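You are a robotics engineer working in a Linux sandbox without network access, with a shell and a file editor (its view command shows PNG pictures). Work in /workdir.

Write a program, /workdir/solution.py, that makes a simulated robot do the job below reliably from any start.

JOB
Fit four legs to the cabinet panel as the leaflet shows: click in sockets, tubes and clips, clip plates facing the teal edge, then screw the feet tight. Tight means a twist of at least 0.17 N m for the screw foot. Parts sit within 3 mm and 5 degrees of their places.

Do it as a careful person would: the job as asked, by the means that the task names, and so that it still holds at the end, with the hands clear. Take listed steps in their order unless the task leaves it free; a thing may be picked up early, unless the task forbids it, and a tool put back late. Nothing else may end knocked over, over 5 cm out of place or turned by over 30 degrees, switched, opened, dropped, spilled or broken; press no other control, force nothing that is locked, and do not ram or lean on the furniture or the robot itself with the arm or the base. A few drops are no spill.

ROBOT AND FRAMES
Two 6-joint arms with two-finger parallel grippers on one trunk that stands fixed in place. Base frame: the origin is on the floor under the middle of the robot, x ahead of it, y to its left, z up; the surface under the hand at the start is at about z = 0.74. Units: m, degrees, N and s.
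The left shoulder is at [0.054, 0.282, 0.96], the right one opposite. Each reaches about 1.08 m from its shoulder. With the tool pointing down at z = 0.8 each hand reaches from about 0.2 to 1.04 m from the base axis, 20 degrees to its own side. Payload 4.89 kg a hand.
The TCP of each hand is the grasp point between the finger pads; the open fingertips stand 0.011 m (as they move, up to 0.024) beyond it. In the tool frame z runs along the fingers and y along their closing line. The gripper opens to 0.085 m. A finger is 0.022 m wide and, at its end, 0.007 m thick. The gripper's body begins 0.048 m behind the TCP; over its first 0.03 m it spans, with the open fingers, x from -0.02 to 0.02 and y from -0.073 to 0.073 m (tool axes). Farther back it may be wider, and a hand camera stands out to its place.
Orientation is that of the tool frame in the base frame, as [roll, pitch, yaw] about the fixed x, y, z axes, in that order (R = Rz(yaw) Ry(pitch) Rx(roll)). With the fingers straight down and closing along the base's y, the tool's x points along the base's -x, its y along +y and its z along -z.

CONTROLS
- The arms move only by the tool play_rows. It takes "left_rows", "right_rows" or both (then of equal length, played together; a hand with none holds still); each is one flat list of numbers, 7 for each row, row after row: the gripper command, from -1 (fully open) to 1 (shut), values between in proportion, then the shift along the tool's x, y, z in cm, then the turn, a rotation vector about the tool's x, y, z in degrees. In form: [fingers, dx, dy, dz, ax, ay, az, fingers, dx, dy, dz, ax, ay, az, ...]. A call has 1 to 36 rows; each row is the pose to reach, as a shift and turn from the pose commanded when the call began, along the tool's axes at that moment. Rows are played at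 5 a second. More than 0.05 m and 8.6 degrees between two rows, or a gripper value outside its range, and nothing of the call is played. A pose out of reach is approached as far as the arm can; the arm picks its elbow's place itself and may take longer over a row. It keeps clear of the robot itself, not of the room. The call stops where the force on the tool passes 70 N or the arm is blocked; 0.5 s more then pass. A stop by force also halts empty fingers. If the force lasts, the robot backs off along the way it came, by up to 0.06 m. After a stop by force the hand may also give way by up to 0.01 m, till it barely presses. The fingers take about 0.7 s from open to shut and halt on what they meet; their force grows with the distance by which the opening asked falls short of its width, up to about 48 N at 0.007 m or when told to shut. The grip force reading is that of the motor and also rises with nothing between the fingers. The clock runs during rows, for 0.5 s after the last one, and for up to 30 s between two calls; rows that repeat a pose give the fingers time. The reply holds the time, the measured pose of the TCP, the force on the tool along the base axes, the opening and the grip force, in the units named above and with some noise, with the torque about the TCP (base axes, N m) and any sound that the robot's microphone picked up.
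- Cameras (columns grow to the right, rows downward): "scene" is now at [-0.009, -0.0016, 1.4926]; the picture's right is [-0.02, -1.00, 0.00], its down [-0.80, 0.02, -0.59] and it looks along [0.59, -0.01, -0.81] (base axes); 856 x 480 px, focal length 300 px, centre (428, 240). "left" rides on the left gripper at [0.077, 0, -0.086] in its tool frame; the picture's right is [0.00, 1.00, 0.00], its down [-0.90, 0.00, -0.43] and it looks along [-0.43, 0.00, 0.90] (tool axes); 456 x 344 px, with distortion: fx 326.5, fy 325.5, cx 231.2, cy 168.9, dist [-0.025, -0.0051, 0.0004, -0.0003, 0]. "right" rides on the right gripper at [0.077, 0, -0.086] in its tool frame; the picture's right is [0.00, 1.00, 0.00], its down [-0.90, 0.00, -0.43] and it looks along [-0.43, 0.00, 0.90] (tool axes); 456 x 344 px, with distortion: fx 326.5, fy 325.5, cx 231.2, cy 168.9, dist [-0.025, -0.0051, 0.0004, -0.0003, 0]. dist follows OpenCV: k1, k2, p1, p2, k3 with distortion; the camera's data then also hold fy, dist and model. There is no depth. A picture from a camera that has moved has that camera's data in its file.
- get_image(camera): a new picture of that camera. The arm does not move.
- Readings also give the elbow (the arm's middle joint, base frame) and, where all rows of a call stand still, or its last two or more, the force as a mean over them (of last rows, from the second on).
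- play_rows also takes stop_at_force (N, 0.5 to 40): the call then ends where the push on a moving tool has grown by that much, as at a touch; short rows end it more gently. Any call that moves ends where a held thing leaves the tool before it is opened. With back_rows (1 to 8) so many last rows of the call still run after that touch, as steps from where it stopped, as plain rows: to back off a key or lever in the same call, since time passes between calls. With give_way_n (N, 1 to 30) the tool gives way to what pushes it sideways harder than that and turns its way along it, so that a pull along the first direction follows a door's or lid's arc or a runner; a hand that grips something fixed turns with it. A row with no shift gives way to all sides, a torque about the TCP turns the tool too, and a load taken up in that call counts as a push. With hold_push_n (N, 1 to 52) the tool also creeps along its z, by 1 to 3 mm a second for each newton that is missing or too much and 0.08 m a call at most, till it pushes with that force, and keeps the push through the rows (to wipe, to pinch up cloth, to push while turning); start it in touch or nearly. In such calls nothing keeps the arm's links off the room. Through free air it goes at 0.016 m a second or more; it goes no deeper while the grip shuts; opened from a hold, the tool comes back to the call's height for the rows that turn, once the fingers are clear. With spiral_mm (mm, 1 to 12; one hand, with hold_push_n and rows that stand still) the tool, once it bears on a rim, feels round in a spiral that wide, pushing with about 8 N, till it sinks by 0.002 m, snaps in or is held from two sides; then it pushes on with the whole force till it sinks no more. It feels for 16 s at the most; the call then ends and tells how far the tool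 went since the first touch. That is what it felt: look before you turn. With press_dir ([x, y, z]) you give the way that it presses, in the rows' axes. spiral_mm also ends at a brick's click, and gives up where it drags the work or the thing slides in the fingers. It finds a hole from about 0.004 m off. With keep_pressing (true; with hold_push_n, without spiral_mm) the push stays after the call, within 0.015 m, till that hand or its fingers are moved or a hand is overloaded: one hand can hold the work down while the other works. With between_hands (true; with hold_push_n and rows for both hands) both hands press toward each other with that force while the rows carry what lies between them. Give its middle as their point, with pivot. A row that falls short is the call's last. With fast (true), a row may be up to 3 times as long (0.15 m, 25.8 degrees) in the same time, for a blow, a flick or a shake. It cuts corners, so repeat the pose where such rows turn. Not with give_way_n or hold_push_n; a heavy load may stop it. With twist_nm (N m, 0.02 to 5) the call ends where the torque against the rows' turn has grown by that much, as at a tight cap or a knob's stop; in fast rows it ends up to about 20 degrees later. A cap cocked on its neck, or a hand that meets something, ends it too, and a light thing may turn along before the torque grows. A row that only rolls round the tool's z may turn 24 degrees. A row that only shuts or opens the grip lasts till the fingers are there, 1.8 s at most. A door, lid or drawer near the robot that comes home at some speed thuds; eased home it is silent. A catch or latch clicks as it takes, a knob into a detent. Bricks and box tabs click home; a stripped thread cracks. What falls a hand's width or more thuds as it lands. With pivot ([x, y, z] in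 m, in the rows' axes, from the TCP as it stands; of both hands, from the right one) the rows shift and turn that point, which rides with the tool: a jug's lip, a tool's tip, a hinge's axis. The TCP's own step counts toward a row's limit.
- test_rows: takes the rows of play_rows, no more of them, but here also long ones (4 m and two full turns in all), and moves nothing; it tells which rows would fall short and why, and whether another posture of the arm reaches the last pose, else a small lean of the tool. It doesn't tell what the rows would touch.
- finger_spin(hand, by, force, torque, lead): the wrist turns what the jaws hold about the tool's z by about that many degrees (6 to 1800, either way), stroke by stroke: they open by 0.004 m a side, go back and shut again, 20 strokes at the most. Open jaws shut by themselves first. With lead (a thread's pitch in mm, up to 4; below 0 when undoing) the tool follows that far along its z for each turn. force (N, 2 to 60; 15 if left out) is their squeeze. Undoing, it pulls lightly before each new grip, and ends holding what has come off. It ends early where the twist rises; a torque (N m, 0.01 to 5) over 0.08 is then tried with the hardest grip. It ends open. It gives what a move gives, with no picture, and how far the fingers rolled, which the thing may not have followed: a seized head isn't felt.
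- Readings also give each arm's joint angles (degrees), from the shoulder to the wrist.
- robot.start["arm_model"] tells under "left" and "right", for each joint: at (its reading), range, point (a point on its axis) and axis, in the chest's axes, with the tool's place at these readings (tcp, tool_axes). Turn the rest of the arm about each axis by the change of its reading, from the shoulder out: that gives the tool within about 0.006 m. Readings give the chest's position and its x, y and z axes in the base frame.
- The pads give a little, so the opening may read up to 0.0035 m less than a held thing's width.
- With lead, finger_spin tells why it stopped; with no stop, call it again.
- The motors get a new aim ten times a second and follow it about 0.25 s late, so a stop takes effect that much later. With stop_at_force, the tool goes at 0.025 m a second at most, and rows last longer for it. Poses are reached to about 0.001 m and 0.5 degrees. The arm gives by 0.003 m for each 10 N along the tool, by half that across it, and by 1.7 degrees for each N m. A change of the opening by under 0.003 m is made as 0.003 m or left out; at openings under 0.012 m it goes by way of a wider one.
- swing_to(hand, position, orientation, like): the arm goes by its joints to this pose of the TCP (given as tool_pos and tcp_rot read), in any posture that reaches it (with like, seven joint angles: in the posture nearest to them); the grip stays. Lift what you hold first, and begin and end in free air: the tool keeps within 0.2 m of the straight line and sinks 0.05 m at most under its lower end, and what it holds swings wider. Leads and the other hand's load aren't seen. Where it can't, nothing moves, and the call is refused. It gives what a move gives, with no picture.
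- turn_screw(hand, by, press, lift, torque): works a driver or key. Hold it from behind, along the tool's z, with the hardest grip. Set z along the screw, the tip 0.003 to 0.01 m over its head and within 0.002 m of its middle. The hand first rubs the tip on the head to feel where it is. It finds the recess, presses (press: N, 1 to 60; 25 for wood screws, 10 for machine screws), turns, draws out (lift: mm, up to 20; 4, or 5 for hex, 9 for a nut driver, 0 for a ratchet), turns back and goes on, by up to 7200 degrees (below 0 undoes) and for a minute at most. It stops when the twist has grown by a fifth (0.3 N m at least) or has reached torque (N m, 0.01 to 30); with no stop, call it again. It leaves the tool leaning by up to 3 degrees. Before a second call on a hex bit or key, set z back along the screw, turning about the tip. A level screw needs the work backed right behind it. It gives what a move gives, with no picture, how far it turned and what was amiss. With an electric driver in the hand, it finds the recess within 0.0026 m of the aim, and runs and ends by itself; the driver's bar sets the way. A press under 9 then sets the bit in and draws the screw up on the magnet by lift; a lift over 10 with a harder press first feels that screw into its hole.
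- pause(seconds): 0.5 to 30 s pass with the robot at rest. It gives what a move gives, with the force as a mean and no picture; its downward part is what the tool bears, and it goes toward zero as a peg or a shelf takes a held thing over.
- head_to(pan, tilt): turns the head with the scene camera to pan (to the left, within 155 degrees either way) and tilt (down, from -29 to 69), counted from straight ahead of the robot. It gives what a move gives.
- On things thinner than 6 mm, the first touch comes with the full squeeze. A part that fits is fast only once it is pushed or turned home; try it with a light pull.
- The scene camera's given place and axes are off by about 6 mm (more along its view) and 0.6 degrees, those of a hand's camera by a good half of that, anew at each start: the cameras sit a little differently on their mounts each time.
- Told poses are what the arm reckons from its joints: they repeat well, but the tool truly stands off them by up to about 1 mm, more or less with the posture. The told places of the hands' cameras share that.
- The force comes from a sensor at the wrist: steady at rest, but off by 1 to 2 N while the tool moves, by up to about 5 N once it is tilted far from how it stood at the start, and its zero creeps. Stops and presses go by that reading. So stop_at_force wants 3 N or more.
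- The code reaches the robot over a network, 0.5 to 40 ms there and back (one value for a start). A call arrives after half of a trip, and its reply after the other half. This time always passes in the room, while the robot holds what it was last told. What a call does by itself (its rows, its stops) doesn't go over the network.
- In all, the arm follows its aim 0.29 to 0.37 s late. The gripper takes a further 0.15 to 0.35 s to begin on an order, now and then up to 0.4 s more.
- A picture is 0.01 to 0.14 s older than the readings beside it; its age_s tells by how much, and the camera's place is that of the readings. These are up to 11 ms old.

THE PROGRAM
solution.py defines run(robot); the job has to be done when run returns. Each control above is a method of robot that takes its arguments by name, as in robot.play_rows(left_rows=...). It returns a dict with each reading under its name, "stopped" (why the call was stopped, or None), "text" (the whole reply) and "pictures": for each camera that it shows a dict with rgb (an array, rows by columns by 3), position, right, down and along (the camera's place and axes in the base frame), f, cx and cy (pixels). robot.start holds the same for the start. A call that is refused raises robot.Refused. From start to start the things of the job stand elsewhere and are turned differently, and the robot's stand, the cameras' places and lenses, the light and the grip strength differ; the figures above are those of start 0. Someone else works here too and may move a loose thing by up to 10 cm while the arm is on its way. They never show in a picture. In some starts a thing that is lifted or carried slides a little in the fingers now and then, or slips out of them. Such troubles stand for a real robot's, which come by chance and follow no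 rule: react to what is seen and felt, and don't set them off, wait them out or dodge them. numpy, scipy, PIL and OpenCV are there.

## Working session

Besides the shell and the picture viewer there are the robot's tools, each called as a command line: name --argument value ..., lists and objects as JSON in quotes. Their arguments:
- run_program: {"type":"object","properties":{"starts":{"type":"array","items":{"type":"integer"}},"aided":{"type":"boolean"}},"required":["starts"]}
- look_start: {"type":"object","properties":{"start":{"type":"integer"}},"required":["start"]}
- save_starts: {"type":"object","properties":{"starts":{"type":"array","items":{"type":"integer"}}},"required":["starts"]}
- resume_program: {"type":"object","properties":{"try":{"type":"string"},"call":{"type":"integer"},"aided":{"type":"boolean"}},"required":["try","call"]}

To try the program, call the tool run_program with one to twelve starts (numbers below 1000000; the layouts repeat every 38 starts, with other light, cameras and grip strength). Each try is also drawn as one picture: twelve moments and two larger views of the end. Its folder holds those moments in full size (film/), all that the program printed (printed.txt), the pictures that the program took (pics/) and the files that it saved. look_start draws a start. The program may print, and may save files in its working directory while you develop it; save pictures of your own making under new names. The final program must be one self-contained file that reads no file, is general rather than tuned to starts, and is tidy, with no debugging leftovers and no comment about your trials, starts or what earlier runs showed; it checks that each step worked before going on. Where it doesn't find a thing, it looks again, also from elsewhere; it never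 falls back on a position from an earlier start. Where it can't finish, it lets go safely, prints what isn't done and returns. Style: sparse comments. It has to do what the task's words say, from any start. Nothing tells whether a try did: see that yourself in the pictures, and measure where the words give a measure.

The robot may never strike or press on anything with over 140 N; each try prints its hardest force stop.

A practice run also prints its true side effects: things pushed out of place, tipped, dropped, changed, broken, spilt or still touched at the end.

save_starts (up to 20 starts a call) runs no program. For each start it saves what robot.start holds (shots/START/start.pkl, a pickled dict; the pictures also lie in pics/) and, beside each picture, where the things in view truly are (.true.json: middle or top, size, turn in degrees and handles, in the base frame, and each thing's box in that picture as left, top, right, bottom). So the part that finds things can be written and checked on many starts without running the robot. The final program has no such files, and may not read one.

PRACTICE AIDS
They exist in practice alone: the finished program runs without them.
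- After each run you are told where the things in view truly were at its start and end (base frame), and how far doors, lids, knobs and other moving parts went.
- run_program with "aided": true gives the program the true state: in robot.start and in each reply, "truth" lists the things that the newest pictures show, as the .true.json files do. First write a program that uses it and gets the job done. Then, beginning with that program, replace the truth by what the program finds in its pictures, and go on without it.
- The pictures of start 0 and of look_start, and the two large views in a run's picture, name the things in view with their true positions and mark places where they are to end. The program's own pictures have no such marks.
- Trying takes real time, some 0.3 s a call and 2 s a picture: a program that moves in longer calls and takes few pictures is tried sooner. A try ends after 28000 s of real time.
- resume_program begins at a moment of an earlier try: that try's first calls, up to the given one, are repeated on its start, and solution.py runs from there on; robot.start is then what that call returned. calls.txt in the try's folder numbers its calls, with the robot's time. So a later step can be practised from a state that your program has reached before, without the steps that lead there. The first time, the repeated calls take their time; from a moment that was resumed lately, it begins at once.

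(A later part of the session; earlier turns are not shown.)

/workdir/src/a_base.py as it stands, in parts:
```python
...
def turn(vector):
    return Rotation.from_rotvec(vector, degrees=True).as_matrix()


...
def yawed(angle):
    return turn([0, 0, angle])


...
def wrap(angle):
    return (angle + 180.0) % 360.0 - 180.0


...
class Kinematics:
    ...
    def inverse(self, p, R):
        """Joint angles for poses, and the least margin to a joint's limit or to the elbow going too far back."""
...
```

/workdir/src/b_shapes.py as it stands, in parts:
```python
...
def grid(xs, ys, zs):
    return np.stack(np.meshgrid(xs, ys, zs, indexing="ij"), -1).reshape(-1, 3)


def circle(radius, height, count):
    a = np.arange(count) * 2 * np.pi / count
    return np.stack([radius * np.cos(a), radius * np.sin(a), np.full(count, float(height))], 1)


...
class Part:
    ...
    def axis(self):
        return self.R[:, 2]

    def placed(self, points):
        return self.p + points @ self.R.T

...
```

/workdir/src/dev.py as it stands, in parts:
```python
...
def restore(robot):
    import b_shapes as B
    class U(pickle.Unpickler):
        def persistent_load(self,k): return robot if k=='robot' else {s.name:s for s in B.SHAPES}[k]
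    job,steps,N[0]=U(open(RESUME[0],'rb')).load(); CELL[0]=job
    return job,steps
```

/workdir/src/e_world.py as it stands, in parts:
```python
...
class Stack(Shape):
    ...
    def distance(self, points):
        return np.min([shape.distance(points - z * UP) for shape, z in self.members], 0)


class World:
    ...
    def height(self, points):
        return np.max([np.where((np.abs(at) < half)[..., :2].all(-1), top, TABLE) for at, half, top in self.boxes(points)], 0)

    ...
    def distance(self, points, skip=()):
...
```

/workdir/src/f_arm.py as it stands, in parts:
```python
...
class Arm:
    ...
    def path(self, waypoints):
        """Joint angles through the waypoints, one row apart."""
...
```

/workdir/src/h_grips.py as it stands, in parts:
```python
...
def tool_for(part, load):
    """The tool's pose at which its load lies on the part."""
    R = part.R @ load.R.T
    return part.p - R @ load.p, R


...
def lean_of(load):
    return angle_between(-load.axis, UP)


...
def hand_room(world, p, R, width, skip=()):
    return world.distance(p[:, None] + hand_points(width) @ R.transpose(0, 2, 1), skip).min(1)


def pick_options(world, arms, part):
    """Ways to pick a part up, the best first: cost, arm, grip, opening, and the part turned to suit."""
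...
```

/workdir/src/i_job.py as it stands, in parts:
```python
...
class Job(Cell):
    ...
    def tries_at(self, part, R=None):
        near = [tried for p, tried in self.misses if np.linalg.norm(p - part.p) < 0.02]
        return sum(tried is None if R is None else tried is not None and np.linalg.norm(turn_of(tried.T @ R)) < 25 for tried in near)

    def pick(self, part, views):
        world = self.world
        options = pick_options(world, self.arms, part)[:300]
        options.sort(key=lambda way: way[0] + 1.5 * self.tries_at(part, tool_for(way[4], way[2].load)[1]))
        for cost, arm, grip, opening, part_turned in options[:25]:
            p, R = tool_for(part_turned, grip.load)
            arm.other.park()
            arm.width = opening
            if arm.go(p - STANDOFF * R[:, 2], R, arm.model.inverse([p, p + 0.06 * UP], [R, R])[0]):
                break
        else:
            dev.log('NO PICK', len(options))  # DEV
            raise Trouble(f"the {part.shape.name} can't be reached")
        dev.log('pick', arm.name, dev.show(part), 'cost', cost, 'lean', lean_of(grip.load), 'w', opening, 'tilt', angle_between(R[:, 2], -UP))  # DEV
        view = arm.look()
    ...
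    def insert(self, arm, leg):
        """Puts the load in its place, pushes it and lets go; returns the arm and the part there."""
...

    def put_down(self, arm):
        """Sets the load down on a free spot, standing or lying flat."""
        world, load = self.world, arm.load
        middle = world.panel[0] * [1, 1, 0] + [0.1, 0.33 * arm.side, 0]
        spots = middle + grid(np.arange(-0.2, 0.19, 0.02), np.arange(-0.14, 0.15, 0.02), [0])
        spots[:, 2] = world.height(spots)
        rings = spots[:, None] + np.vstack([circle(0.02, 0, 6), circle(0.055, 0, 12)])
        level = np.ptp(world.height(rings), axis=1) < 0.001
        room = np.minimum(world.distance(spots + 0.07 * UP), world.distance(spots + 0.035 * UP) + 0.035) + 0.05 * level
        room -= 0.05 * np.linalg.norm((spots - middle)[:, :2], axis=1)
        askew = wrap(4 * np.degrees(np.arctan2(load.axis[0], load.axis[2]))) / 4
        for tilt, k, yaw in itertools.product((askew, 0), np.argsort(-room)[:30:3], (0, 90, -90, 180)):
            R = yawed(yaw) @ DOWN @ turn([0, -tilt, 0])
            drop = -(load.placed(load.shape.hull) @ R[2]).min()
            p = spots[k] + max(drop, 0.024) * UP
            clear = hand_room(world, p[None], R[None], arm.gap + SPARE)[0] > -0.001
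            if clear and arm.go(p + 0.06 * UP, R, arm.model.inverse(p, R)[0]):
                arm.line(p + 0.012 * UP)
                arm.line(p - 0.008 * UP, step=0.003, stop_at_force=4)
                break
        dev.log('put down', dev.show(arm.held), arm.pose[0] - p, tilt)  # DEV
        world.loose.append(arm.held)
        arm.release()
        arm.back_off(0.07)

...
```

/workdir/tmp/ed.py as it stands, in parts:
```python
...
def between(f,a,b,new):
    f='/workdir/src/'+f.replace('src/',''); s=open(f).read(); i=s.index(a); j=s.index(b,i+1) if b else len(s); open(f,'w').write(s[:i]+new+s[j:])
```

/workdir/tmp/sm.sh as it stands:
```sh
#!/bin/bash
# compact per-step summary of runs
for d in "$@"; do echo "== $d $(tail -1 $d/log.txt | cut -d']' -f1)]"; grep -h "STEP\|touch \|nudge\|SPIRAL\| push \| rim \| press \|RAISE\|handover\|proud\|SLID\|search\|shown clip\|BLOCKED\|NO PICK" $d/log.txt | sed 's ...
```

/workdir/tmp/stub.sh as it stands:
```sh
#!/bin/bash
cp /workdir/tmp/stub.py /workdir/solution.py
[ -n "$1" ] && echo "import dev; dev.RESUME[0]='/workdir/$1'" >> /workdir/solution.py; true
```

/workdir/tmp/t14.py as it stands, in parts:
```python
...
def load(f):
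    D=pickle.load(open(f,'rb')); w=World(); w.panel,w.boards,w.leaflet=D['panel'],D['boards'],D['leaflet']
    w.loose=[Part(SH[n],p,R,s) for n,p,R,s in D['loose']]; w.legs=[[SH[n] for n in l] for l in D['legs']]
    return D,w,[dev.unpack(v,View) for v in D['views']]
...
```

run_program --starts '[19,25,26,27,28,29,30,31]' --aided true

```text
start 19: the program ran to its end; ended at 1222 s after 686 calls; force stops 0; side effects: none; picture: runs/034_start19/film.png
truly, at the start (base frame, m): cabinet bottom panel middle [0.439, 0.015, 0.749], turned 90.0 degrees; leg socket middle [0.388, 0.241, 0.771], turned 95.0 degrees; leg tube middle [0.622, 0.201, 0.77], turned 10.0 degrees; screw foot middle [0.751, 0.277, 0.761], turned 94.0 degrees; plinth clip middle [0.555, 0.426, 0.761], turned 45.0 degrees; leg socket middle [0.504, -0.195, 0.771], turned 39.0 degrees; leg tube middle [0.347, -0.403, 0.758], turned -161.0 degrees; screw foot middle [0.625, -0.27, 0.775], turned -90.0 degrees; plinth clip middle [0.539, -0.395, 0.761], turned -90.0 degrees; leg socket middle [0.456, 0.385, 0.773], turned -92.0 degrees; leg tube middle [0.539, 0.317, 0.79], turned -92.0 degrees; screw foot middle [0.626, 0.379, 0.775], turned -92.0 degrees; leg socket middle [0.455, -0.37, 0.773], turned -90.0 degrees; leg tube middle [0.556, -0.337, 0.77], turned 154.0 degrees; screw foot middle [0.63, -0.44, 0.773], turned -79.0 degrees; parts board middle [0.524, 0.333, 0.758], turned -92.0 degrees
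truly, at the end (base frame, m): cabinet bottom panel middle [0.439, 0.014, 0.749], turned 88.0 degrees; leg socket middle [0.511, 0.117, 0.765], turned 102.0 degrees; leg tube middle [0.36, -0.089, 0.801], turned 132.0 degrees; screw foot middle [0.36, -0.089, 0.838], turned -73.0 degrees; plinth clip middle [0.511, -0.093, 0.806], turned 89.0 degrees; leg socket middle [0.36, -0.089, 0.765], turned 49.0 degrees; leg tube middle [0.511, 0.117, 0.801], turned -92.0 degrees; screw foot middle [0.505, -0.093, 0.838], turned -78.0 degrees; plinth clip middle [0.517, 0.117, 0.806], turned 89.0 degrees; leg socket middle [0.505, -0.093, 0.765], turned -93.0 degrees; leg tube middle [0.505, -0.093, 0.801], turned -108.0 degrees; screw foot middle [0.511, 0.117, 0.838], turned -120.0 degrees; leg socket middle [0.366, 0.121, 0.765], turned -85.0 degrees; leg tube middle [0.366, 0.121, 0.801], turned -132.0 degrees; screw foot middle [0.366, 0.121, 0.838], turned 41.0 degrees
All four legs are fitted and their feet are tight.

start 25: the program ran to its end; ended at 1189 s after 651 calls; force stops 0; side effects: none; picture: runs/034_start25/film.png
truly, at the start (base frame, m): cabinet bottom panel middle [0.528, 0.011, 0.749], turned -85.0 degrees; leg socket middle [0.393, 0.249, 0.771], turned -15.0 degrees; leg tube middle [0.555, 0.231, 0.77], turned -68.0 degrees; screw foot middle [0.619, 0.29, 0.775], turned -90.0 degrees; plinth clip middle [0.529, 0.429, 0.761], turned -62.0 degrees; leg socket middle [0.367, -0.334, 0.759], turned -24.0 degrees; leg tube middle [0.63, -0.213, 0.769], turned -120.0 degrees; screw foot middle [0.402, -0.225, 0.773], turned -123.0 degrees; plinth clip middle [0.572, -0.436, 0.761], turned -139.0 degrees; leg socket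 middle [0.449, 0.39, 0.773], turned -90.0 degrees; leg tube middle [0.534, 0.325, 0.79], turned -90.0 degrees; screw foot middle [0.619, 0.39, 0.775], turned -90.0 degrees; leg socket middle [0.455, -0.392, 0.773], turned -90.0 degrees; leg tube middle [0.557, -0.356, 0.77], turned -86.0 degrees; screw foot middle [0.761, -0.364, 0.761], turned 38.0 degrees; leaflet middle [0.824, -0.071, 0.873], turned -84.0 degrees
truly, at the end (base frame, m): cabinet bottom panel middle [0.528, 0.011, 0.749], turned -84.0 degrees; leg socket middle [0.47, -0.1, 0.765], turned -92.0 degrees; leg tube middle [0.594, 0.123, 0.801], turned -103.0 degrees; screw foot middle [0.47, -0.1, 0.838], turned -85.0 degrees; plinth clip middle [0.464, -0.101, 0.806], turned -84.0 degrees; leg socket middle [0.594, 0.123, 0.765], turned -47.0 degrees; leg tube middle [0.47, -0.1, 0.801], turned -118.0 degrees; screw foot middle [0.449, 0.109, 0.838], turned -111.0 degrees; plinth clip middle [0.444, 0.108, 0.806], turned -85.0 degrees; leg socket middle [0.449, 0.109, 0.765], turned -95.0 degrees; leg tube middle [0.449, 0.109, 0.801], turned -120.0 degrees; screw foot middle [0.614, -0.086, 0.838], turned -146.0 degrees; leg socket middle [0.614, -0.086, 0.765], turned -94.0 degrees; leg tube middle [0.614, -0.086, 0.801], turned -162.0 degrees; screw foot middle [0.594, 0.123, 0.838], turned 30.0 degrees
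All four legs are fitted and their feet are tight.

start 26: the program ran to its end; ended at 1297 s after 708 calls; force stops 0; side effects: none; picture: runs/034_start26/film.png
truly, at the start (base frame, m): cabinet bottom panel middle [0.481, -0.103, 0.749], turned -9.0 degrees; leg socket middle [0.421, 0.09, 0.767], turned 112.0 degrees; leg tube middle [0.532, 0.116, 0.77], turned 9.0 degrees; screw foot middle [0.595, 0.097, 0.773], turned -76.0 degrees; plinth clip middle [0.518, 0.314, 0.761], turned 177.0 degrees; leg socket middle [0.369, -0.41, 0.759], turned -144.0 degrees; leg tube middle [0.525, -0.316, 0.77], turned -105.0 degrees; screw foot middle [0.682, -0.421, 0.761], turned -64.0 degrees; plinth clip middle [0.539, -0.495, 0.761], turned -90.0 degrees; leg socket middle [0.455, 0.27, 0.773], turned -90.0 degrees; leg tube middle [0.57, 0.227, 0.77], turned 6.0 degrees; screw foot middle [0.548, 0.417, 0.761], turned 96.0 degrees; leg socket middle [0.455, -0.47, 0.773], turned -90.0 degrees; leg tube middle [0.556, -0.432, 0.77], turned -105.0 degrees; screw foot middle [0.654, -0.537, 0.773], turned -85.0 degrees; parts board middle [0.525, 0.22, 0.758], turned -90.0 degrees
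truly, at the end (base frame, m): cabinet bottom panel middle [0.482, -0.103, 0.749], turned -9.0 degrees; leg socket middle [0.391, -0.011, 0.765], turned 87.0 degrees; leg tube middle [0.391, -0.011, 0.801], turned 168.0 degrees; screw foot middle [0.368, -0.154, 0.838], turned -70.0 degrees; plinth clip middle [0.367, -0.16, 0.806], turned -9.0 degrees; leg socket middle [0.598, -0.044, 0.765], turned -137.0 degrees; leg tube middle [0.368, -0.154, 0.801], turned -105.0 degrees; screw foot middle [0.598, -0.044, 0.838], turned -47.0 degrees; plinth clip middle [0.574, -0.193, 0.806], turned -8.0 degrees; leg socket middle [0.368, -0.154, 0.765], turned -91.0 degrees; leg tube middle [0.575, -0.187, 0.801], turned 108.0 degrees; screw foot middle [0.391, -0.011, 0.838], turned -23.0 degrees; leg socket middle [0.575, -0.187, 0.765], turned -85.0 degrees; leg tube middle [0.598, -0.044, 0.801], turned -46.0 degrees; screw foot middle [0.575, -0.187, 0.838], turned -9.0 degrees
All four legs are fitted and their feet are tight.

start 27: the program ran to its end; ended at 1242 s after 693 calls; force stops 0; side effects: none; picture: runs/034_start27/film.png
truly, at the start (base frame, m): cabinet bottom panel middle [0.435, -0.059, 0.749], turned -94.0 degrees; leg socket middle [0.347, 0.195, 0.771], turned 144.0 degrees; leg tube middle [0.558, 0.394, 0.77], turned 178.0 degrees; screw foot middle [0.462, 0.177, 0.773], turned -145.0 degrees; plinth clip middle [0.474, 0.342, 0.761], turned -90.0 degrees; leg socket middle [0.408, -0.318, 0.773], turned -93.0 degrees; leg tube middle [0.407, -0.49, 0.77], turned -9.0 degrees; screw foot middle [0.32, -0.287, 0.761], turned -26.0 degrees; plinth clip middle [0.483, -0.429, 0.761], turned 79.0 degrees; leg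 socket middle [0.39, 0.317, 0.773], turned -90.0 degrees; leg tube middle [0.49, 0.283, 0.77], turned 172.0 degrees; screw foot middle [0.56, 0.317, 0.775], turned -90.0 degrees; leg socket middle [0.402, -0.417, 0.773], turned -93.0 degrees; leg tube middle [0.49, -0.358, 0.79], turned -93.0 degrees; screw foot middle [0.571, -0.427, 0.775], turned -93.0 degrees; parts board middle [0.474, -0.372, 0.758], turned -93.0 degrees
truly, at the end (base frame, m): cabinet bottom panel middle [0.437, -0.059, 0.749], turned -95.0 degrees; leg socket middle [0.521, 0.039, 0.765], turned -169.0 degrees; leg tube middle [0.359, -0.159, 0.801], turned -11.0 degrees; screw foot middle [0.504, -0.17, 0.838], turned -118.0 degrees; plinth clip middle [0.354, -0.158, 0.806], turned -95.0 degrees; leg socket middle [0.359, -0.159, 0.765], turned -81.0 degrees; leg tube middle [0.504, -0.17, 0.801], turned -109.0 degrees; screw foot middle [0.359, -0.159, 0.838], turned -6.0 degrees; plinth clip middle [0.371, 0.051, 0.806], turned -96.0 degrees; leg socket middle [0.376, 0.051, 0.765], turned -91.0 degrees; leg tube middle [0.521, 0.039, 0.801], turned 107.0 degrees; screw foot middle [0.521, 0.039, 0.838], turned -98.0 degrees; leg socket middle [0.504, -0.17, 0.765], turned -93.0 degrees; leg tube middle [0.376, 0.051, 0.801], turned -35.0 degrees; screw foot middle [0.376, 0.051, 0.838], turned -61.0 degrees
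All four legs are fitted and their feet are tight.

start 28: the program ran to its end; ended at 1241 s after 700 calls; force stops 0; side effects: none; picture: runs/034_start28/film.png
truly, at the start (base frame, m): cabinet bottom panel middle [0.471, -0.113, 0.749], turned -88.0 degrees; leg socket middle [0.316, 0.243, 0.759], turned -88.0 degrees; leg tube middle [0.342, 0.102, 0.77], turned 129.0 degrees; screw foot middle [0.57, 0.123, 0.773], turned 117.0 degrees; plinth clip middle [0.481, 0.315, 0.761], turned -87.0 degrees; leg socket middle [0.318, -0.368, 0.759], turned -126.0 degrees; leg tube middle [0.476, -0.333, 0.77], turned -123.0 degrees; screw foot middle [0.575, -0.37, 0.775], turned -90.0 degrees; plinth clip middle [0.489, -0.495, 0.761], turned -90.0 degrees; leg socket middle [0.398, 0.286, 0.773], turned -87.0 degrees; leg tube middle [0.486, 0.225, 0.79], turned -87.0 degrees; screw foot middle [0.568, 0.293, 0.775], turned -87.0 degrees; leg socket middle [0.405, -0.47, 0.773], turned -90.0 degrees; leg tube middle [0.49, -0.405, 0.79], turned -90.0 degrees; screw foot middle [0.575, -0.47, 0.775], turned -90.0 degrees; leaflet middle [0.771, -0.065, 0.873], turned -85.0 degrees
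truly, at the end (base frame, m): cabinet bottom panel middle [0.472, -0.114, 0.749], turned -89.0 degrees; leg socket middle [0.546, -0.008, 0.765], turned -75.0 degrees; leg tube middle [0.549, -0.218, 0.801], turned 86.0 degrees; screw foot middle [0.401, -0.01, 0.838], turned 113.0 degrees; plinth clip middle [0.395, -0.01, 0.806], turned -88.0 degrees; leg socket middle [0.549, -0.218, 0.765], turned -144.0 degrees; leg tube middle [0.546, -0.008, 0.801], turned -143.0 degrees; screw foot middle [0.549, -0.218, 0.838], turned -78.0 degrees; plinth clip middle [0.398, -0.22, 0.806], turned -89.0 degrees; leg socket middle [0.401, -0.01, 0.765], turned -92.0 degrees; leg tube middle [0.401, -0.01, 0.801], turned -90.0 degrees; screw foot middle [0.404, -0.22, 0.838], turned -80.0 degrees; leg socket middle [0.404, -0.22, 0.765], turned -79.0 degrees; leg tube middle [0.404, -0.22, 0.801], turned -88.0 degrees; screw foot middle [0.546, -0.008, 0.838], turned -4.0 degrees
All four legs are fitted and their feet are tight.

start 29: the program ran to its end; ended at 1137 s after 635 calls; force stops 0; side effects: none; picture: runs/034_start29/film.png
truly, at the start (base frame, m): cabinet bottom panel middle [0.504, -0.007, 0.749], turned -88.0 degrees; leg socket middle [0.48, 0.169, 0.766], turned -6.0 degrees; leg tube middle [0.424, 0.494, 0.759], turned 74.0 degrees; screw foot middle [0.578, 0.233, 0.773], turned 35.0 degrees; plinth clip middle [0.547, 0.406, 0.761], turned -91.0 degrees; leg socket middle [0.393, -0.238, 0.771], turned -128.0 degrees; leg tube middle [0.539, -0.252, 0.77], turned 171.0 degrees; screw foot middle [0.703, -0.455, 0.757], turned 80.0 degrees; plinth clip middle [0.519, -0.433, 0.761], turned 158.0 degrees; leg socket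 middle [0.462, 0.382, 0.773], turned -91.0 degrees; leg tube middle [0.52, 0.32, 0.77], turned 46.0 degrees; screw foot middle [0.632, 0.38, 0.775], turned -91.0 degrees; leg socket middle [0.455, -0.364, 0.773], turned -93.0 degrees; leg tube middle [0.543, -0.304, 0.79], turned -93.0 degrees; screw foot middle [0.625, -0.373, 0.775], turned -93.0 degrees; parts board middle [0.527, -0.318, 0.758], turned -93.0 degrees
truly, at the end (base frame, m): cabinet bottom panel middle [0.505, -0.007, 0.749], turned -88.0 degrees; leg socket middle [0.431, 0.095, 0.765], turned -29.0 degrees; leg tube middle [0.44, -0.115, 0.801], turned -129.0 degrees; screw foot middle [0.44, -0.115, 0.838], turned 30.0 degrees; plinth clip middle [0.434, -0.115, 0.806], turned -88.0 degrees; leg socket middle [0.576, 0.101, 0.765], turned -40.0 degrees; leg tube middle [0.576, 0.101, 0.801], turned -151.0 degrees; screw foot middle [0.576, 0.101, 0.838], turned 96.0 degrees; plinth clip middle [0.426, 0.095, 0.806], turned -88.0 degrees; leg socket middle [0.44, -0.115, 0.765], turned -156.0 degrees; leg tube middle [0.585, -0.109, 0.801], turned 47.0 degrees; screw foot middle [0.585, -0.109, 0.838], turned -93.0 degrees; leg socket middle [0.585, -0.109, 0.765], turned -94.0 degrees; leg tube middle [0.431, 0.095, 0.801], turned -19.0 degrees; screw foot middle [0.431, 0.095, 0.838], turned -27.0 degrees
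All four legs are fitted and their feet are tight.

start 30: the program ran to its end; ended at 1288 s after 974 calls; force stops 0; side effects: none; picture: runs/034_start30/film.png
truly, at the start (base frame, m): cabinet bottom panel middle [0.444, 0.013, 0.749], turned -92.0 degrees; leg socket middle [0.463, 0.288, 0.771], turned -163.0 degrees; leg tube middle [0.28, 0.3, 0.758], turned 75.0 degrees; screw foot middle [0.304, 0.24, 0.757], turned -18.0 degrees; plinth clip middle [0.489, 0.395, 0.761], turned -90.0 degrees; leg socket middle [0.353, -0.422, 0.771], turned -23.0 degrees; leg tube middle [0.34, -0.15, 0.764], turned 91.0 degrees; screw foot middle [0.292, -0.292, 0.757], turned 109.0 degrees; plinth clip middle [0.475, -0.371, 0.761], turned -92.0 degrees; leg socket middle [0.405, 0.37, 0.773], turned -90.0 degrees; leg tube middle [0.571, 0.441, 0.769], turned -101.0 degrees; screw foot middle [0.575, 0.37, 0.775], turned -90.0 degrees; leg socket middle [0.392, -0.344, 0.773], turned -92.0 degrees; leg tube middle [0.484, -0.302, 0.77], turned 18.0 degrees; screw foot middle [0.561, -0.349, 0.775], turned -92.0 degrees; parts board middle [0.475, 0.32, 0.758], turned -90.0 degrees
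truly, at the end (base frame, m): cabinet bottom panel middle [0.448, 0.014, 0.749], turned -91.0 degrees; leg socket middle [0.381, 0.121, 0.765], turned -174.0 degrees; leg tube middle [0.526, 0.118, 0.801], turned 106.0 degrees; screw foot middle [0.522, -0.092, 0.838], turned 101.0 degrees; plinth clip middle [0.375, 0.121, 0.806], turned -92.0 degrees; leg socket middle [0.522, -0.092, 0.765], turned 3.0 degrees; leg tube middle [0.377, -0.089, 0.801], turned -11.0 degrees; screw foot middle [0.526, 0.118, 0.838], turned 120.0 degrees; plinth clip middle [0.371, -0.089, 0.806], turned -91.0 degrees; leg socket middle [0.377, -0.089, 0.765], turned -104.0 degrees; leg tube middle [0.522, -0.092, 0.801], turned 71.0 degrees; screw foot middle [0.381, 0.121, 0.838], turned -159.0 degrees; leg socket middle [0.526, 0.118, 0.765], turned -97.0 degrees; leg tube middle [0.381, 0.121, 0.801], turned -68.0 degrees; screw foot middle [0.377, -0.089, 0.838], turned -84.0 degrees
All four legs are fitted and their feet are tight.

start 31: the program ran to its end; ended at 1338 s after 736 calls; force stops 0; side effects: none; picture: runs/034_start31/film.png
truly, at the start (base frame, m): cabinet bottom panel middle [0.587, -0.005, 0.749], turned -89.0 degrees; leg socket middle [0.439, 0.27, 0.771], turned 80.0 degrees; leg tube middle [0.652, 0.191, 0.77], turned 55.0 degrees; screw foot middle [0.604, 0.55, 0.761], turned 95.0 degrees; plinth clip middle [0.57, 0.393, 0.761], turned -88.0 degrees; leg socket middle [0.447, -0.235, 0.771], turned 159.0 degrees; leg tube middle [0.44, -0.309, 0.77], turned -23.0 degrees; screw foot middle [0.588, -0.206, 0.773], turned -174.0 degrees; plinth clip middle [0.589, -0.395, 0.761], turned -90.0 degrees; leg socket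 middle [0.487, 0.366, 0.773], turned -88.0 degrees; leg tube middle [0.576, 0.307, 0.77], turned -74.0 degrees; screw foot middle [0.657, 0.371, 0.775], turned -88.0 degrees; leg socket middle [0.51, -0.475, 0.766], turned 77.0 degrees; leg tube middle [0.585, -0.292, 0.77], turned -132.0 degrees; screw foot middle [0.675, -0.37, 0.775], turned -90.0 degrees; parts board middle [0.575, -0.32, 0.758], turned -90.0 degrees
truly, at the end (base frame, m): cabinet bottom panel middle [0.588, -0.005, 0.749], turned -88.0 degrees; leg socket middle [0.667, -0.108, 0.765], turned -59.0 degrees; leg tube middle [0.516, 0.098, 0.801], turned 161.0 degrees; screw foot middle [0.661, 0.102, 0.838], turned -101.0 degrees; plinth clip middle [0.516, -0.112, 0.806], turned -88.0 degrees; leg socket middle [0.522, -0.112, 0.765], turned -176.0 degrees; leg tube middle [0.667, -0.108, 0.801], turned -104.0 degrees; screw foot middle [0.516, 0.098, 0.838], turned -117.0 degrees; plinth clip middle [0.51, 0.098, 0.806], turned -89.0 degrees; leg socket middle [0.516, 0.098, 0.765], turned -103.0 degrees; leg tube middle [0.661, 0.102, 0.801], turned 122.0 degrees; screw foot middle [0.522, -0.112, 0.838], turned -105.0 degrees; leg socket middle [0.661, 0.102, 0.765], turned 69.0 degrees; leg tube middle [0.522, -0.112, 0.801], turned -164.0 degrees; screw foot middle [0.667, -0.108, 0.838], turned -30.0 degrees
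All four legs are fitted and their feet are tight.
```

```bash
cd /workdir; tmp/sm.sh runs/034_start*; grep -H "SECURE\|put down" runs/034*/log.txt | cut -c6-150; grep -c test_rows runs/034_start30/log.txt; grep -n "test_rows" runs/034_start30/log.txt | cut -c1-200 | sed -n '1p;2p;100p;$p'
```

```text
== runs/034_start19 [684 1216]
|s0: *|s1: *|s2: *|s3: *|t0: *|t1: H *|t2: sl H sl *|t3: H *|c0: P30 P42* y0.7|c1: * y-0.5|f0: n SPIRAL [ sl n SPIRAL [ -0.8|f1: -0.5|f2: -0.9|f3: H -1.1
== runs/034_start25 [649 1184]
|s0: *|s1: n *|s2: *|s3: *|t0: *|t1: H *|t2: sl H sl *|t3: H *|c0: P30 P42* y-0.7|c1: * y0.5|f0: -0.4|f1: -0.7|f2: -0.8|f3: H -0.7
== runs/034_start26 [706 1292]
|s0: *|s1: *|s2: n *|s3: *|t0: H *|t1: H *|t2: H sl *|t3: H *|c0: P30* y-0.1|c1: <fingers don't get hold of the clip> * y0.7|f0: -0.4|f1: -0.7|f2: -0.7|f3: H H H H H H -0.5
== runs/034_start27 [691 1236]
|s0: *|s1: *|s2: *|s3: P30*|t0: *|t1: H *|t2: H *|t3: sl H *|c0: P30* y-1.4|c1: P30* y-0.0|f0: -0.8|f1: -0.7|f2: -0.7|f3: -0.2
== runs/034_start28 [698 1236]
|s0: *|s1: *|s2: n P30*|s3: n *|t0: *|t1: *|t2: H *|t3: H *|c0: P30* y1.4|c1: P30* y-0.7|f0: -0.6|f1: -0.6|f2: -0.2|f3: -0.3
== runs/034_start29 [633 1132]
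|s0: H *|s1: *|s2: *|s3: *|t0: *|t1: H *|t2: H *|t3: H *|c0: P30* y-0.8|c1: P30* y0.7|f0: -0.2|f1: -0.2|f2: 0.2|f3: -0.2
== runs/034_start30 [972 1282]
|s0: *|s1: *|s2: n *|s3: *|t0: H *|t1: H *|t2: H *|t3: S H *|c0: P30* y-0.5|c1: n * y-0.2|f0: -0.2|f1: -0.7|f2: H -0.7|f3: S S H 0.0
== runs/034_start31 [734 1332]
|s0: *|s1: *|s2: n P30*|s3: H *|t0: H *|t1: H *|t2: H *|t3: H *|c0: <fingers don't get hold of the clip> P30* y-0.6|c1: P30* y0.5|f0: -0.3|f1: 0.0|f2: -0.2|f3: H -0.6
034_start19/log.txt:[52 68] SECURE tube [623. 201. 770.] tilt 91 score 0.18 | tube err [ 1.4  0.1 -0.3] tilt 90
034_start19/log.txt:[72 119] put down tube [535. 240. 770.] tilt 90 score 0.20 [-0. -0. -0.] -0.217
034_start19/log.txt:[366 565] put down clip [536. 344. 761.] tilt 0 score 0.20 | board err [17.1 10.9  2.7] tilt 0 [ 0.001 -0.    -0.   ] 0.099
034_start25/log.txt:[52 70] SECURE tube [ 629. -212.  769.] tilt 90 score 0.15 | tube err [-0.6  0.9  0.2] tilt 90
034_start25/log.txt:[70 117] put down tube [ 708. -419.  764.] tilt 90 score 0.15 [ 0.001 -0.     0.006] 0.15
034_start26/log.txt:[431 726] put down clip [ 542. -431.  762.] tilt 0 score 0.12 | board err [ 11.8 -10.9   3.6] tilt 0 [-0.    -0.     0.001] 0
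034_start27/log.txt:[52 69] SECURE tube [558. 393. 770.] tilt 90 score 0.12 | tube err [ 0.3 -0.9  0.1] tilt 90
034_start27/log.txt:[73 121] put down tube [651. 270. 759.] tilt 90 score 0.10 [ 0.    -0.     0.001] -14.894
034_start27/log.txt:[75 124] SECURE tube [ 406. -490.  771.] tilt 90 score 0.08 | tube err [-1.   0.3  0.6] tilt 90
034_start27/log.txt:[95 153] put down tube [ 650. -390.  767.] tilt 90 score 0.19 [-0.     0.     0.009] -14.891
034_start27/log.txt:[444 720] put down clip [478. 271. 760.] tilt 0 score 0.20 | board err [12.1  3.9  2.1] tilt 0 [-0.     0.    -0.001] 0.096
034_start28/log.txt:[52 66] SECURE tube [342. 101. 770.] tilt 91 score 0.16 | tube err [-0.4 -0.5 -0.2] tilt 90
034_start28/log.txt:[72 114] put down tube [699. 236. 758.] tilt 90 score 0.15 [ 0.    -0.     0.001] 0.007
034_start28/log.txt:[385 614] put down clip [674. 237. 750.] tilt 0 score 0.15 [0.    0.    0.001] -0.042
034_start28/log.txt:[445 710] put down clip [ 494. -424.  760.] tilt 0 score 0.19 | board err [24.6 -4.   1.8] tilt 0 [ 0.     0.    -0.001] -0.0
034_start30/log.txt:[52 67] SECURE tube [571. 441. 770.] tilt 91 score 0.16 | tube err [0.  0.3 1.1] tilt 90
034_start30/log.txt:[72 116] put down tube [713. 343. 758.] tilt 90 score 0.11 [0. 0. 0.] 0.109
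034_start30/log.txt:[395 606] put down clip [491. 324. 761.] tilt 0 score 0.18 | board err [21.   5.9  3.1] tilt 0 [-0.    -0.001  0.   ] -0.001
034_start31/log.txt:[386 622] put down clip [771. 365. 749.] tilt 0 score 0.17 [ 0. -0. -0.] -0.003
034_start31/log.txt:[430 688] put down clip [ 591. -335.  760.] tilt 0 score 0.19 | board err [ 20.8 -16.6   2.3] tilt 0 [-0.     0.    -0.001] 0
251
152:[325 504]    test_rows: left hand would fall short: row 5 (row 5: the arm would meet the robot's body; short by 0.006 m and 2.0 degrees; no clear posture reaches the last pos
153:[326 504]    test_rows: left hand would fall short: row 5 (row 5: the arm would meet the robot's body; short by 0.006 m and 2.0 degrees; no clear posture reaches the last pos
362:[679 980]    test_rows: right hand would fall short: row 30, 31, 32, 33, 34, 35 (row 30: the arm would meet the other arm; short by 0.042 m and 0.0 degrees; another posture o
543:[912 1152]    test_rows: left hand would fall short: row 28, 29, 30, 31, 32, 33, 34, 35, 36 (row 28: the arm would meet the other arm; short by 0.033 m and 11.0 degrees; no cl
```

```bash
cd /workdir && grep -A24 "STEP foot 0" runs/034_start19/log.txt | grep -v "^\[[0-9 ]*\]      " | cut -c1-215; echo; grep -A60 "STEP foot 3" runs/034_start26/log.txt | grep "pick\|handover\|gap\|held\|BLOCK\|RAISE" | cut -c1-200; echo; grep -B3 -A4 "get hold" runs/034_start{26,31}/log.txt | cut -c16-190
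```

```text
[440 689] STEP foot 0
[446 699] stock [ 0.625 -0.27   0.775] 3.2s
[448 704] pick right foot [ 625. -270.  775.] tilt 0 score 0.20 | foot err [-0.   0.2 -0.5] tilt 0 cost 0.875 lean 0.0 w 0.065 tilt 0.001
[449 704]    fresh foot [ 625. -270.  775.] tilt 1 score 0.22 | foot err [-0.4  0.2 -0.3] tilt 0 there 0.196
[452 710]    gap 0.051 [ 0.  -0.1  0.7]
[457 715]    held right 1 foot [545. -81. 890.] tilt 1 score 0.74 | foot err [-0.8  0.1  0.6] tilt 0  shift [0.2 0.  0.6] turn [ 0.1  0.2 -0. ] true shift [-0.5 -0.3  1.1]
[457 715] aim right 0 [0.399 0.7  ]
[460 720]    call stopped in row 6 (right hand): the force on the tool changed by as much as was asked; the commanded pose now l []
[460 720]    touch [-0.344 -0.061 -6.302] [-0.1 -0.2  1. ] True
[462 724]    nudge [-0.344 -0.061 -6.302] [0.  0.  0.5]
[464 743]    SPIRAL [-0.744 -0.561 -6.502] [ 1.6 -3.2  2.3]
[468 746]    held right 1 foot [543. -82. 886.] tilt 5 score 0.76 | foot err [-2.2 -0.6  1.9] tilt 1 SLID shift [2.1 0.  3.7] turn [0.  4.6 0.2] true shift [-0.3  0.1  5.6]
[468 746] aim right 0 [-0.591 -0.063]
[471 750]    call stopped in row 4 (right hand): the force on the tool changed by as much as was asked; the commanded pose now l []
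[471 750]    touch [-0.706 -0.342 -0.396] [-0.7 -0.2 -0.2] True
[473 754]    nudge [-1.206 -0.642 -2.896] [-3.5 -2.2  2.5]
[474 757]    call stopped in row 8 (right hand): it sank and bears again, or is held from two sides; the commanded pose is now t []
[475 759]    SPIRAL [ -2.106  -1.442 -10.596] [0.  0.2 2.8]
[477 764]    push 6 [-1.985 -1.285 11.405] [ 0.   0.5 -0.1] False
[482 779]    stroke 330.213 0.01 [ 0.02 -0.04  0.04] [-0.9 -3.   3.4] [-0.305 -0.796  6.5  ]
[486 797]    stroke 330.01 0.0 [ 0.01 -0.02  0.03] [0.2 0.2 0.7] [0.295 0.004 3.9  ]
[490 816]    stroke 330.033 0.01 [-0.01  0.01  0.03] [-0.1 -0.1 -0.1] [0.495 0.104 0.8  ]
[494 826]    call stopped in row 8 (right hand): the torque grew by the amount asked; the commanded pose is now the measured one []
[494 826]    stroke 69.96 0.0 [ 0.07 -0.03 -0.12] [-0.1 -0.1  0.3] [ 0.495 -0.196  0.4  ]

[631 1150] pick left foot [548. 417. 761.] tilt 180 score 0.15 | foot err [ 0.2  0.4 -0.2] tilt 180 cost 5.061 lean 165.0 w 0.033 tilt 15.094
[635 1156]    gap 0.019 [-0.2  0.4 -0.3]
[640 1162]    held left 1 foot [461.   1. 959.] tilt 120 score 0.71 | foot err [-0.1  0.9  0.1] tilt 120  shift [-0.1  0.  -0.2] turn [-0.   0.1  0. ] true shift [0.6 0.3 0.4]
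[640 1162] handover [0.444 0.016 0.975] z [ 0.57  -0.48  -0.666] [-0.766  0.642  0.038] lean 30.0
[643 1164]    held left 1 foot [460.  -1. 958.] tilt 120 score 0.71 | foot err [-0.4  0.3 -0.3] tilt 120  shift [-0.1  0.  -0.1] turn [-0.  0.  0.] true shift [ 0.3 -0.5  0.1]
[643 1164] handover [0.444 0.017 0.975] z [ 0.583 -0.491 -0.647] [-0.766  0.64   0.064] lean 30.0
[646 1166]    held left 1 foot [460.  -0. 958.] tilt 120 score 0.71 | foot err [-0.   0.6 -0.2] tilt 120  shift [-0.1  0.  -0.1] turn [-0.  0.  0.] true shift [0.6 0.1 0.1]
[646 1166] handover [0.444 0.016 0.975] z [ 0.57  -0.48  -0.666] [-0.763  0.645  0.036] lean 30.0
[649 1168]    held left 1 foot [460.   0. 958.] tilt 120 score 0.72 | foot err [-0.1  0.5  0.1] tilt 120  shift [-0.1  0.  -0.2] turn [ 0.  0. -0.] true shift [0.3 0.1 0.2]
[649 1168] handover [0.444 0.017 0.975] z [ 0.583 -0.491 -0.647] [-0.767  0.639  0.063] lean 30.0
[652 1170]    held left 1 foot [460.  -0. 958.] tilt 120 score 0.73 | foot err [ 0.2  0.8 -0. ] tilt 120  shift [-0.1  0.  -0.1] turn [-0.   0.1  0. ] true shift [0.6 0.5 0.1]
[652 1170] handover [0.444 0.016 0.975] z [ 0.56  -0.471 -0.682] [-0.766  0.643  0.016] lean 30.0
[655 1172]    held left 1 foot [540.   0. 958.] tilt 98 score 0.77 | foot err [ 0.8  1.2 -0.6] tilt 98  shift [-0.3  0.  -0.1] turn [-0.1  0.   0. ] true shift [1.1 0.6 0.3]
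[655 1172] handover [0.53  0.026 0.966] z [ 0.394 -0.847 -0.358] [-0.388  0.846 -0.365] lean 30.0
[659 1178]    held left 2 foot [539.   1. 959.] tilt 97 score 0.72 | foot err [0.2 1.5 0.1] tilt 98  shift [ 0.6 -0.  -0.7] turn [-0.   0.3  0. ] true shift [1.4 0.5 0.6]
[662 1185]    gap 0.051 [ 1.3 -5.2  1.8]
[669 1197]    held right 1 foot [391.  49. 890.] tilt 0 score 0.68 | foot err [-0.8  1.5 -0.8] tilt 1  shift [-0.8 -0.  -0.4] turn [-0.   0.2 -0. ] true shift [ 0.9 -0.8 -0.3]

6/log.txt-[399 672] pick right clip [ 545. -494.  760.] tilt 0 score 0.17 | clip err [ 0.9  0.8 -0.5] tilt 0 cost 1.982 lean 0.0 w 0.064 tilt 0.167
6/log.txt-[400 672]    fresh clip [ 545. -494.  761.] tilt 1 score 0.14 | clip err [0.4 0.8 0.4] tilt 0 there 0.073
6/log.txt-[403 680]    gap 0.0 [-0.3 -0.2  0.3]
6/log.txt:[405 683] RAISE the fingers don't get hold of the clip
6/log.txt-[413 690] stock [ 0.545 -0.494  0.76 ] 6.8s
6/log.txt-[413 690]      foot [ 654. -537.  773.] tilt 1 score 0.21 | foot err [-0.1 -0.1  0.1] tilt 0
6/log.txt-[413 690]      foot [ 683. -421.  760.] tilt 0 score 0.23 | foot err [ 1.4  0.5 -1.4] tilt 0
6/log.txt-[413 690]      clip [ 521. -445.  760.] tilt 1 score 0.06 | clip err [ 0.2  1.5 -1.3] tilt 0

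1/log.txt-[396 636] pick left clip [770. 365. 749.] tilt 0 score 0.18 | clip err [ 0.9  0.7 -0.2] tilt 0 cost 1.786 lean 0.0 w 0.064 tilt 0.001
1/log.txt-[397 636]    fresh clip [770. 365. 749.] tilt 0 score 0.19 | clip err [ 0.9  0.8 -0.2] tilt 0 there 0.14
1/log.txt-[400 642]    gap 0.0 [-1.  -0.2  1.3]
1/log.txt:[402 646] RAISE the fingers don't get hold of the clip
1/log.txt-[410 654] stock [0.77  0.365 0.76 ] 1.5s
1/log.txt-[410 654]      foot [606. 550. 762.] tilt 180 score 0.13 | foot err [ 1.7 -0.3  0.6] tilt 180
1/log.txt-[410 654]      foot [658. 372. 775.] tilt 0 score 0.11 | foot err [ 0.6  0.9 -0.2] tilt 0
1/log.txt-[410 654]      clip [844. 378. 749.] tilt 1 score 0.09 | clip err [ 0.8 -0.5 -0.6] tilt 0
```

```bash
cd /workdir && grep -B3 -A1 "put down tube" runs/034_start2{5,7}/log.txt | cut -c16-200; awk '/test_rows/{n++; if(!p){print substr($0,1,190)}; p=1; next} {if(p){print "   ...",n; n=0}; p=0; if($0~/STEP|pick|search|handover/)print substr($0,1,150)}' runs/034_start30/log.txt | sed -n '/STEP tube 2/,$p' | cut -c1-190
```

```text
5/log.txt-[61 99]    fresh tube [ 630. -212.  770.] tilt 90 score 0.15 | tube err [-0.   0.6  0.7] tilt 90 there 0.103
5/log.txt-[64 105]    gap 0.03 [1.2 0.7 0.3]
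5/log.txt-[70 117]    call stopped in row 4 (right hand): the force on the tool changed by as much as was asked; the commanded pose now l []
5/log.txt:[70 117] put down tube [ 708. -419.  764.] tilt 90 score 0.15 [ 0.001 -0.     0.006] 0.15
5/log.txt-[72 120] STEP socket 0

7/log.txt-[63 102]    fresh tube [558. 394. 771.] tilt 89 score 0.10 | tube err [-0.3 -0.1  0.9] tilt 90 there 0.113
7/log.txt-[66 108]    gap 0.03 [ 0.2 -0.1  0.3]
7/log.txt-[73 121]    call stopped in row 6 (left hand): the force on the tool changed by as much as was asked; the commanded pose now li []
7/log.txt:[73 121] put down tube [651. 270. 759.] tilt 90 score 0.10 [ 0.    -0.     0.001] -14.894
7/log.txt-[75 124] SECURE tube [ 406. -490.  771.] tilt 90 score 0.08 | tube err [-1.   0.3  0.6] tilt 90

7/log.txt-[86 139]    fresh tube [ 407. -490.  771.] tilt 89 score 0.19 | tube err [0.  0.1 0.6] tilt 90 there 0.171
7/log.txt-[89 145]    gap 0.029 [0.6 0.9 0.3]
7/log.txt-[95 153]    call stopped in row 3 (right hand): the force on the tool changed by as much as was asked; the commanded pose now l []
7/log.txt:[95 153] put down tube [ 650. -390.  767.] tilt 90 score 0.19 [-0.     0.     0.009] -14.891
7/log.txt-[97 156] STEP socket 0
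[278 431] STEP tube 2
[286 445] pick left tube [713. 343. 758.] tilt 90 score 0.19 | tube err [-0.2  0.2  0.8] tilt 90 cost 2.947 lean 90.0 w 0.044 tilt 0.338
[295 459] handover [0.528 0.026 0.915] z [ 0.299 -0.64  -0.707] [-0.296  0.639 -0.71 ] lean 0.0
[319 496] STEP tube 3
[319 496] search tube [0.29  0.455 0.76 ]
[325 504]    test_rows: left hand would fall short: row 5 (row 5: the arm would meet the robot's body; short by 0.006 m and 2.0 degrees; no clear posture reaches the last pos
   ... 7
[342 520] pick left tube [280. 301. 759.] tilt 90 score 0.20 | tube err [0.1 1.  0.6] tilt 90 cost 5.895 lean 105.0 w 0.044 tilt 15.195
[351 532] handover [0.464 0.004 0.936] z [-0.609 -0.51  -0.608] [ 0.608  0.512 -0.607] lean 0.0
[375 572] STEP clip 0
[385 589] pick left clip [495. 396. 761.] tilt 0 score 0.17 | clip err [0.2 0.5 0.3] tilt 0 cost 2.535 lean 0.0 w 0.053 tilt 0.002
[405 622] pick left clip [491. 325. 761.] tilt 0 score 0.15 | clip err [-0.1  0.3 -0.4] tilt 0 cost 2.602 lean 0.0 w 0.053 tilt 0.003
[435 670] STEP clip 1
[445 690] pick right clip [ 481. -372.  761.] tilt 0 score 0.17 | clip err [ 0.  -0.3 -0.5] tilt 0 cost 2.514 lean 0.0 w 0.064 tilt 0.0
[469 724] STEP foot 0
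[479 743] pick left foot [575. 370. 775.] tilt 0 score 0.20 | foot err [0.1 0.3 0.1] tilt 0 cost 0.675 lean 0.0 w 0.065 tilt 0.001
[523 844] STEP foot 1
[533 859] pick right foot [ 561. -349.  775.] tilt 0 score 0.19 | foot err [ 0.5  0.1 -0.4] tilt 0 cost 0.835 lean 0.0 w 0.065 tilt 0.001
[576 961] STEP foot 2
[587 980]    test_rows: right hand would fall short: row 29, 30, 31, 32, 33, 34 (row 29: the arm would meet the other arm; short by 0.005 m and 0.0 degrees; no clear posture 
   ... 138
[726 989] pick left foot [304. 241. 757.] tilt 59 score 0.14 | foot err [-0.2  0.7  0.1] tilt 59 cost 6.466 lean 75.0 w 0.033 tilt 15.998
[735 1001] handover [0.552 0.013 0.962] z [-0.213 -0.695 -0.686] [ 0.725  0.088 -0.683] lean 0.0
[782 1107] STEP foot 3
[782 1107] search foot [0.29  0.454 0.76 ]
[790 1117] search foot [ 0.29  -0.206  0.76 ]
[807 1152]    test_rows: left hand would fall short: row 29, 30, 31, 32, 33, 34, 35, 36 (row 29: the arm would meet the other arm; short by 0.032 m and 2.0 degrees; no clear p
   ... 106
[914 1160] pick right foot [ 291. -292.  758.] tilt 59 score 0.10 | foot err [-0.6 -0.3  0.7] tilt 59 cost 6.988 lean 75.0 w 0.027 tilt 15.943
[923 1171] handover [ 0.553 -0.011  0.961] z [-0.465  0.391 -0.794] [ 0.463 -0.392 -0.795] lean 0.0
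```

```bash
cd /workdir && ls runs/034_start30/ | grep -E "_0(39|40|37)" | tr '\n' ' '; cat > tmp/t27.py <<'EOF'
from t14 import *
d=sys.argv[1]
dev.RESUME[0]=d+'/'+sys.argv[2]; dev.F[0]=open('/dev/null','w')
job,_=dev.restore(object())
D,w,V=load(d+'/'+sys.argv[3])
at=np.array(eval(sys.argv[4]))
part=min(w.loose,key=lambda p:np.linalg.norm(p.p-at))
print(part.shape.name,part.p,part.R[:,0],w.boards)
print([(p.shape.name,p.p.round(3)) for p in w.loose])
seen=set()
for c,arm,g,o,v in pick_options(w,job.arms,part):
    k=(arm.name,round(g.width,3),o,round(lean_of(g.load)))
    if k not in seen and len(seen)<8:
        seen.add(k); p,R=tool_for(v,g.load); print('%.2f'%c,k,g.cost,hand_room(w,p[None],R[None],o,(part,)),arm.model.inverse(p,R))
EOF
python tmp/t27.py runs/034_start30 step_0375.pkl stock_0403.pkl '[0.491,0.325,0.76]'
```

```text
over_0375.pkl step_0375.pkl stock_0403.pkl clip [0.491 0.324 0.761] [0.966 0.258 0.003] [(array([0.475, 0.321, 0.74 ]), np.float64(-0.3000000000000001)), (array([ 0.463, -0.296,  0.74 ]), np.float64(-1.4000000000000001))]
[('foot', array([ 0.562, -0.349,  0.774])), ('clip', array([ 0.481, -0.372,  0.76 ])), ('foot', array([0.304, 0.24 , 0.758])), ('foot', array([0.574, 0.37 , 0.776])), ('clip', array([0.491, 0.324, 0.761]))]
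2.45 ('left', 0.039, 0.053, 0) 0.7 [0.005] (array([[ -5.049,  18.142, 133.253, 151.513,  90.19 ,   9.888]]), array([30.747]))
2.95 ('left', 0.039, 0.047, 0) 0.7 [0.004] (array([[ -5.049,  18.142, 133.253, 151.513,  90.19 ,   9.888]]), array([30.747]))
3.83 ('left', 0.05, 0.064, 0) 0.0 [0.001] (array([[ -5.177,  18.873, 132.525, 151.517,  90.19 ,  99.76 ]]), array([31.475]))
4.61 ('right', 0.039, 0.053, 0) 0.7 [0.005] (array([[ 50.972,  63.203,  46.497, 109.919,  89.952,  36.035]]), array([44.497]))
5.11 ('right', 0.039, 0.047, 0) 0.7 [0.004] (array([[ 50.972,  63.203,  46.497, 109.919,  89.952,  36.035]]), array([44.497]))
5.22 ('left', 0.05, 0.058, 0) 3.0 [0.003] (array([[ -5.176,  18.393, 132.442, 150.953,  90.19 ,  99.761]]), array([31.558]))
5.25 ('left', 0.05, 0.064, 15) 3.25 [0.006] (array([[  3.272,  21.713, 126.866, 143.877, 104.437, 108.825]]), array([37.134]))
5.75 ('left', 0.05, 0.058, 15) 3.25 [0.004] (array([[  3.272,  21.713, 126.866, 143.877, 104.437, 108.825]]), array([37.134]))
```

```bash
cd /workdir && python - <<'EOF'
import sys; sys.path.insert(0,'tmp'); from ed import *
between('i_job.py','    def put_down(self, arm):','            clear = hand_room','''    def put_down(self, arm):
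        """Sets the load down on a free spot, standing or lying flat."""
        world, load = self.world, arm.load
        middle = world.boards[self.arms.index(arm)][0] + [0.1, 0, 0]
        spots = middle + grid(np.arange(-0.2, 0.21, 0.02), np.arange(-0.14, 0.15, 0.02), [0])
        spots[:, 2] = world.height(spots)
        level = np.ptp(world.height(spots[:, None] + np.vstack([circle(0.02, 0, 6), circle(0.05, 0, 12)])), axis=1) < 0.001
        room = np.minimum(world.distance(spots + 0.11 * UP), world.distance(spots + 0.035 * UP) + 0.075) + 0.05 * level
        room -= 0.03 * np.linalg.norm((spots - middle)[:, :2], axis=1)
        askew = wrap(4 * np.degrees(np.arctan2(load.axis[0], load.axis[2]))) / 4
        for tilt, k, yaw in itertools.product((askew, 0), np.argsort(-room)[:30:3], (0, 90, -90, 180)):
            R = yawed(yaw) @ DOWN @ turn([0, -tilt, 0])
            drop = -(load.placed(load.shape.hull) @ R[2]).min()
            p = spots[k] - R @ load.p * [1, 1, 0] + max(drop, 0.024) * UP
''')
sub('i_job.py','''        options = pick_options(world, self.arms, part)[:300]
        options.sort(key=lambda way: way[0] + 1.5 * self.tries_at(part, tool_for(way[4], way[2].load)[1]))
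        for cost, arm, grip, opening, part_turned in options[:25]:
''','''        options = pick_options(world, self.arms, part)
        price = lambda way: way[0] + 1.5 * self.tries_at(part, tool_for(way[4], way[2].load)[1])
        options = [way for arm in self.arms for way in sorted((way for way in options if way[1] is arm), key=price)[:20]]
        for cost, arm, grip, opening, part_turned in sorted(options, key=price):
''')
EOF
cat > tmp/t28.py <<'EOF'
from t14 import *
for d in sorted(glob.glob('runs/034_start*')):
    dev.RESUME[0]=sorted(glob.glob(d+'/step_*.pkl'))[0]; dev.F[0]=open('/dev/null','w')
    job,_=dev.restore(object()); world=job.world; s=''
    for k in (0,1):
        middle = world.boards[k][0] + [0.1, 0, 0]
        spots = middle + grid(np.arange(-0.2, 0.21, 0.02), np.arange(-0.14, 0.15, 0.02), [0])
        spots[:, 2] = world.height(spots)
        level = np.ptp(world.height(spots[:, None] + np.vstack([circle(0.02, 0, 6), circle(0.05, 0, 12)])), axis=1) < 0.001
        room = np.minimum(world.distance(spots + 0.11 * UP), world.distance(spots + 0.035 * UP) + 0.075) + 0.05 * level
        room -= 0.03 * np.linalg.norm((spots - middle)[:, :2], axis=1)
        j=room.argmax(); s+=' %s rel %s %.3f'%(spots[j].round(2),(spots[j]-world.boards[k][0])[:2].round(2),room[j])
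    print(d[9:],s)
EOF
python tmp/t28.py; tmp/stub.sh
```

```text
start19  [0.74 0.35 0.74] rel [0.22 0.02] 0.156 [ 0.74 -0.4   0.74] rel [ 0.22 -0.08] 0.156
start25  [0.74 0.34 0.74] rel [0.22 0.  ] 0.156 [ 0.81 -0.42  0.74] rel [ 0.28 -0.08] 0.154
start26  [0.72 0.36 0.74] rel [0.2  0.14] 0.155 [ 0.74 -0.34  0.74] rel [0.22 0.08] 0.156
start27  [0.68 0.37 0.74] rel [0.22 0.1 ] 0.155 [ 0.67 -0.49  0.74] rel [ 0.2  -0.12] 0.155
start28  [0.69 0.34 0.74] rel [0.22 0.1 ] 0.155 [ 0.69 -0.42  0.74] rel [0.22 0.  ] 0.156
start29  [0.75 0.35 0.74] rel [0.22 0.02] 0.156 [ 0.75 -0.34  0.74] rel [ 0.22 -0.02] 0.156
start30  [0.69 0.44 0.74] rel [0.22 0.12] 0.155 [ 0.68 -0.3   0.74] rel [0.22 0.  ] 0.156
start31  [0.78 0.42 0.74] rel [0.22 0.1 ] 0.155 [ 0.79 -0.32  0.74] rel [0.22 0.  ] 0.156
```

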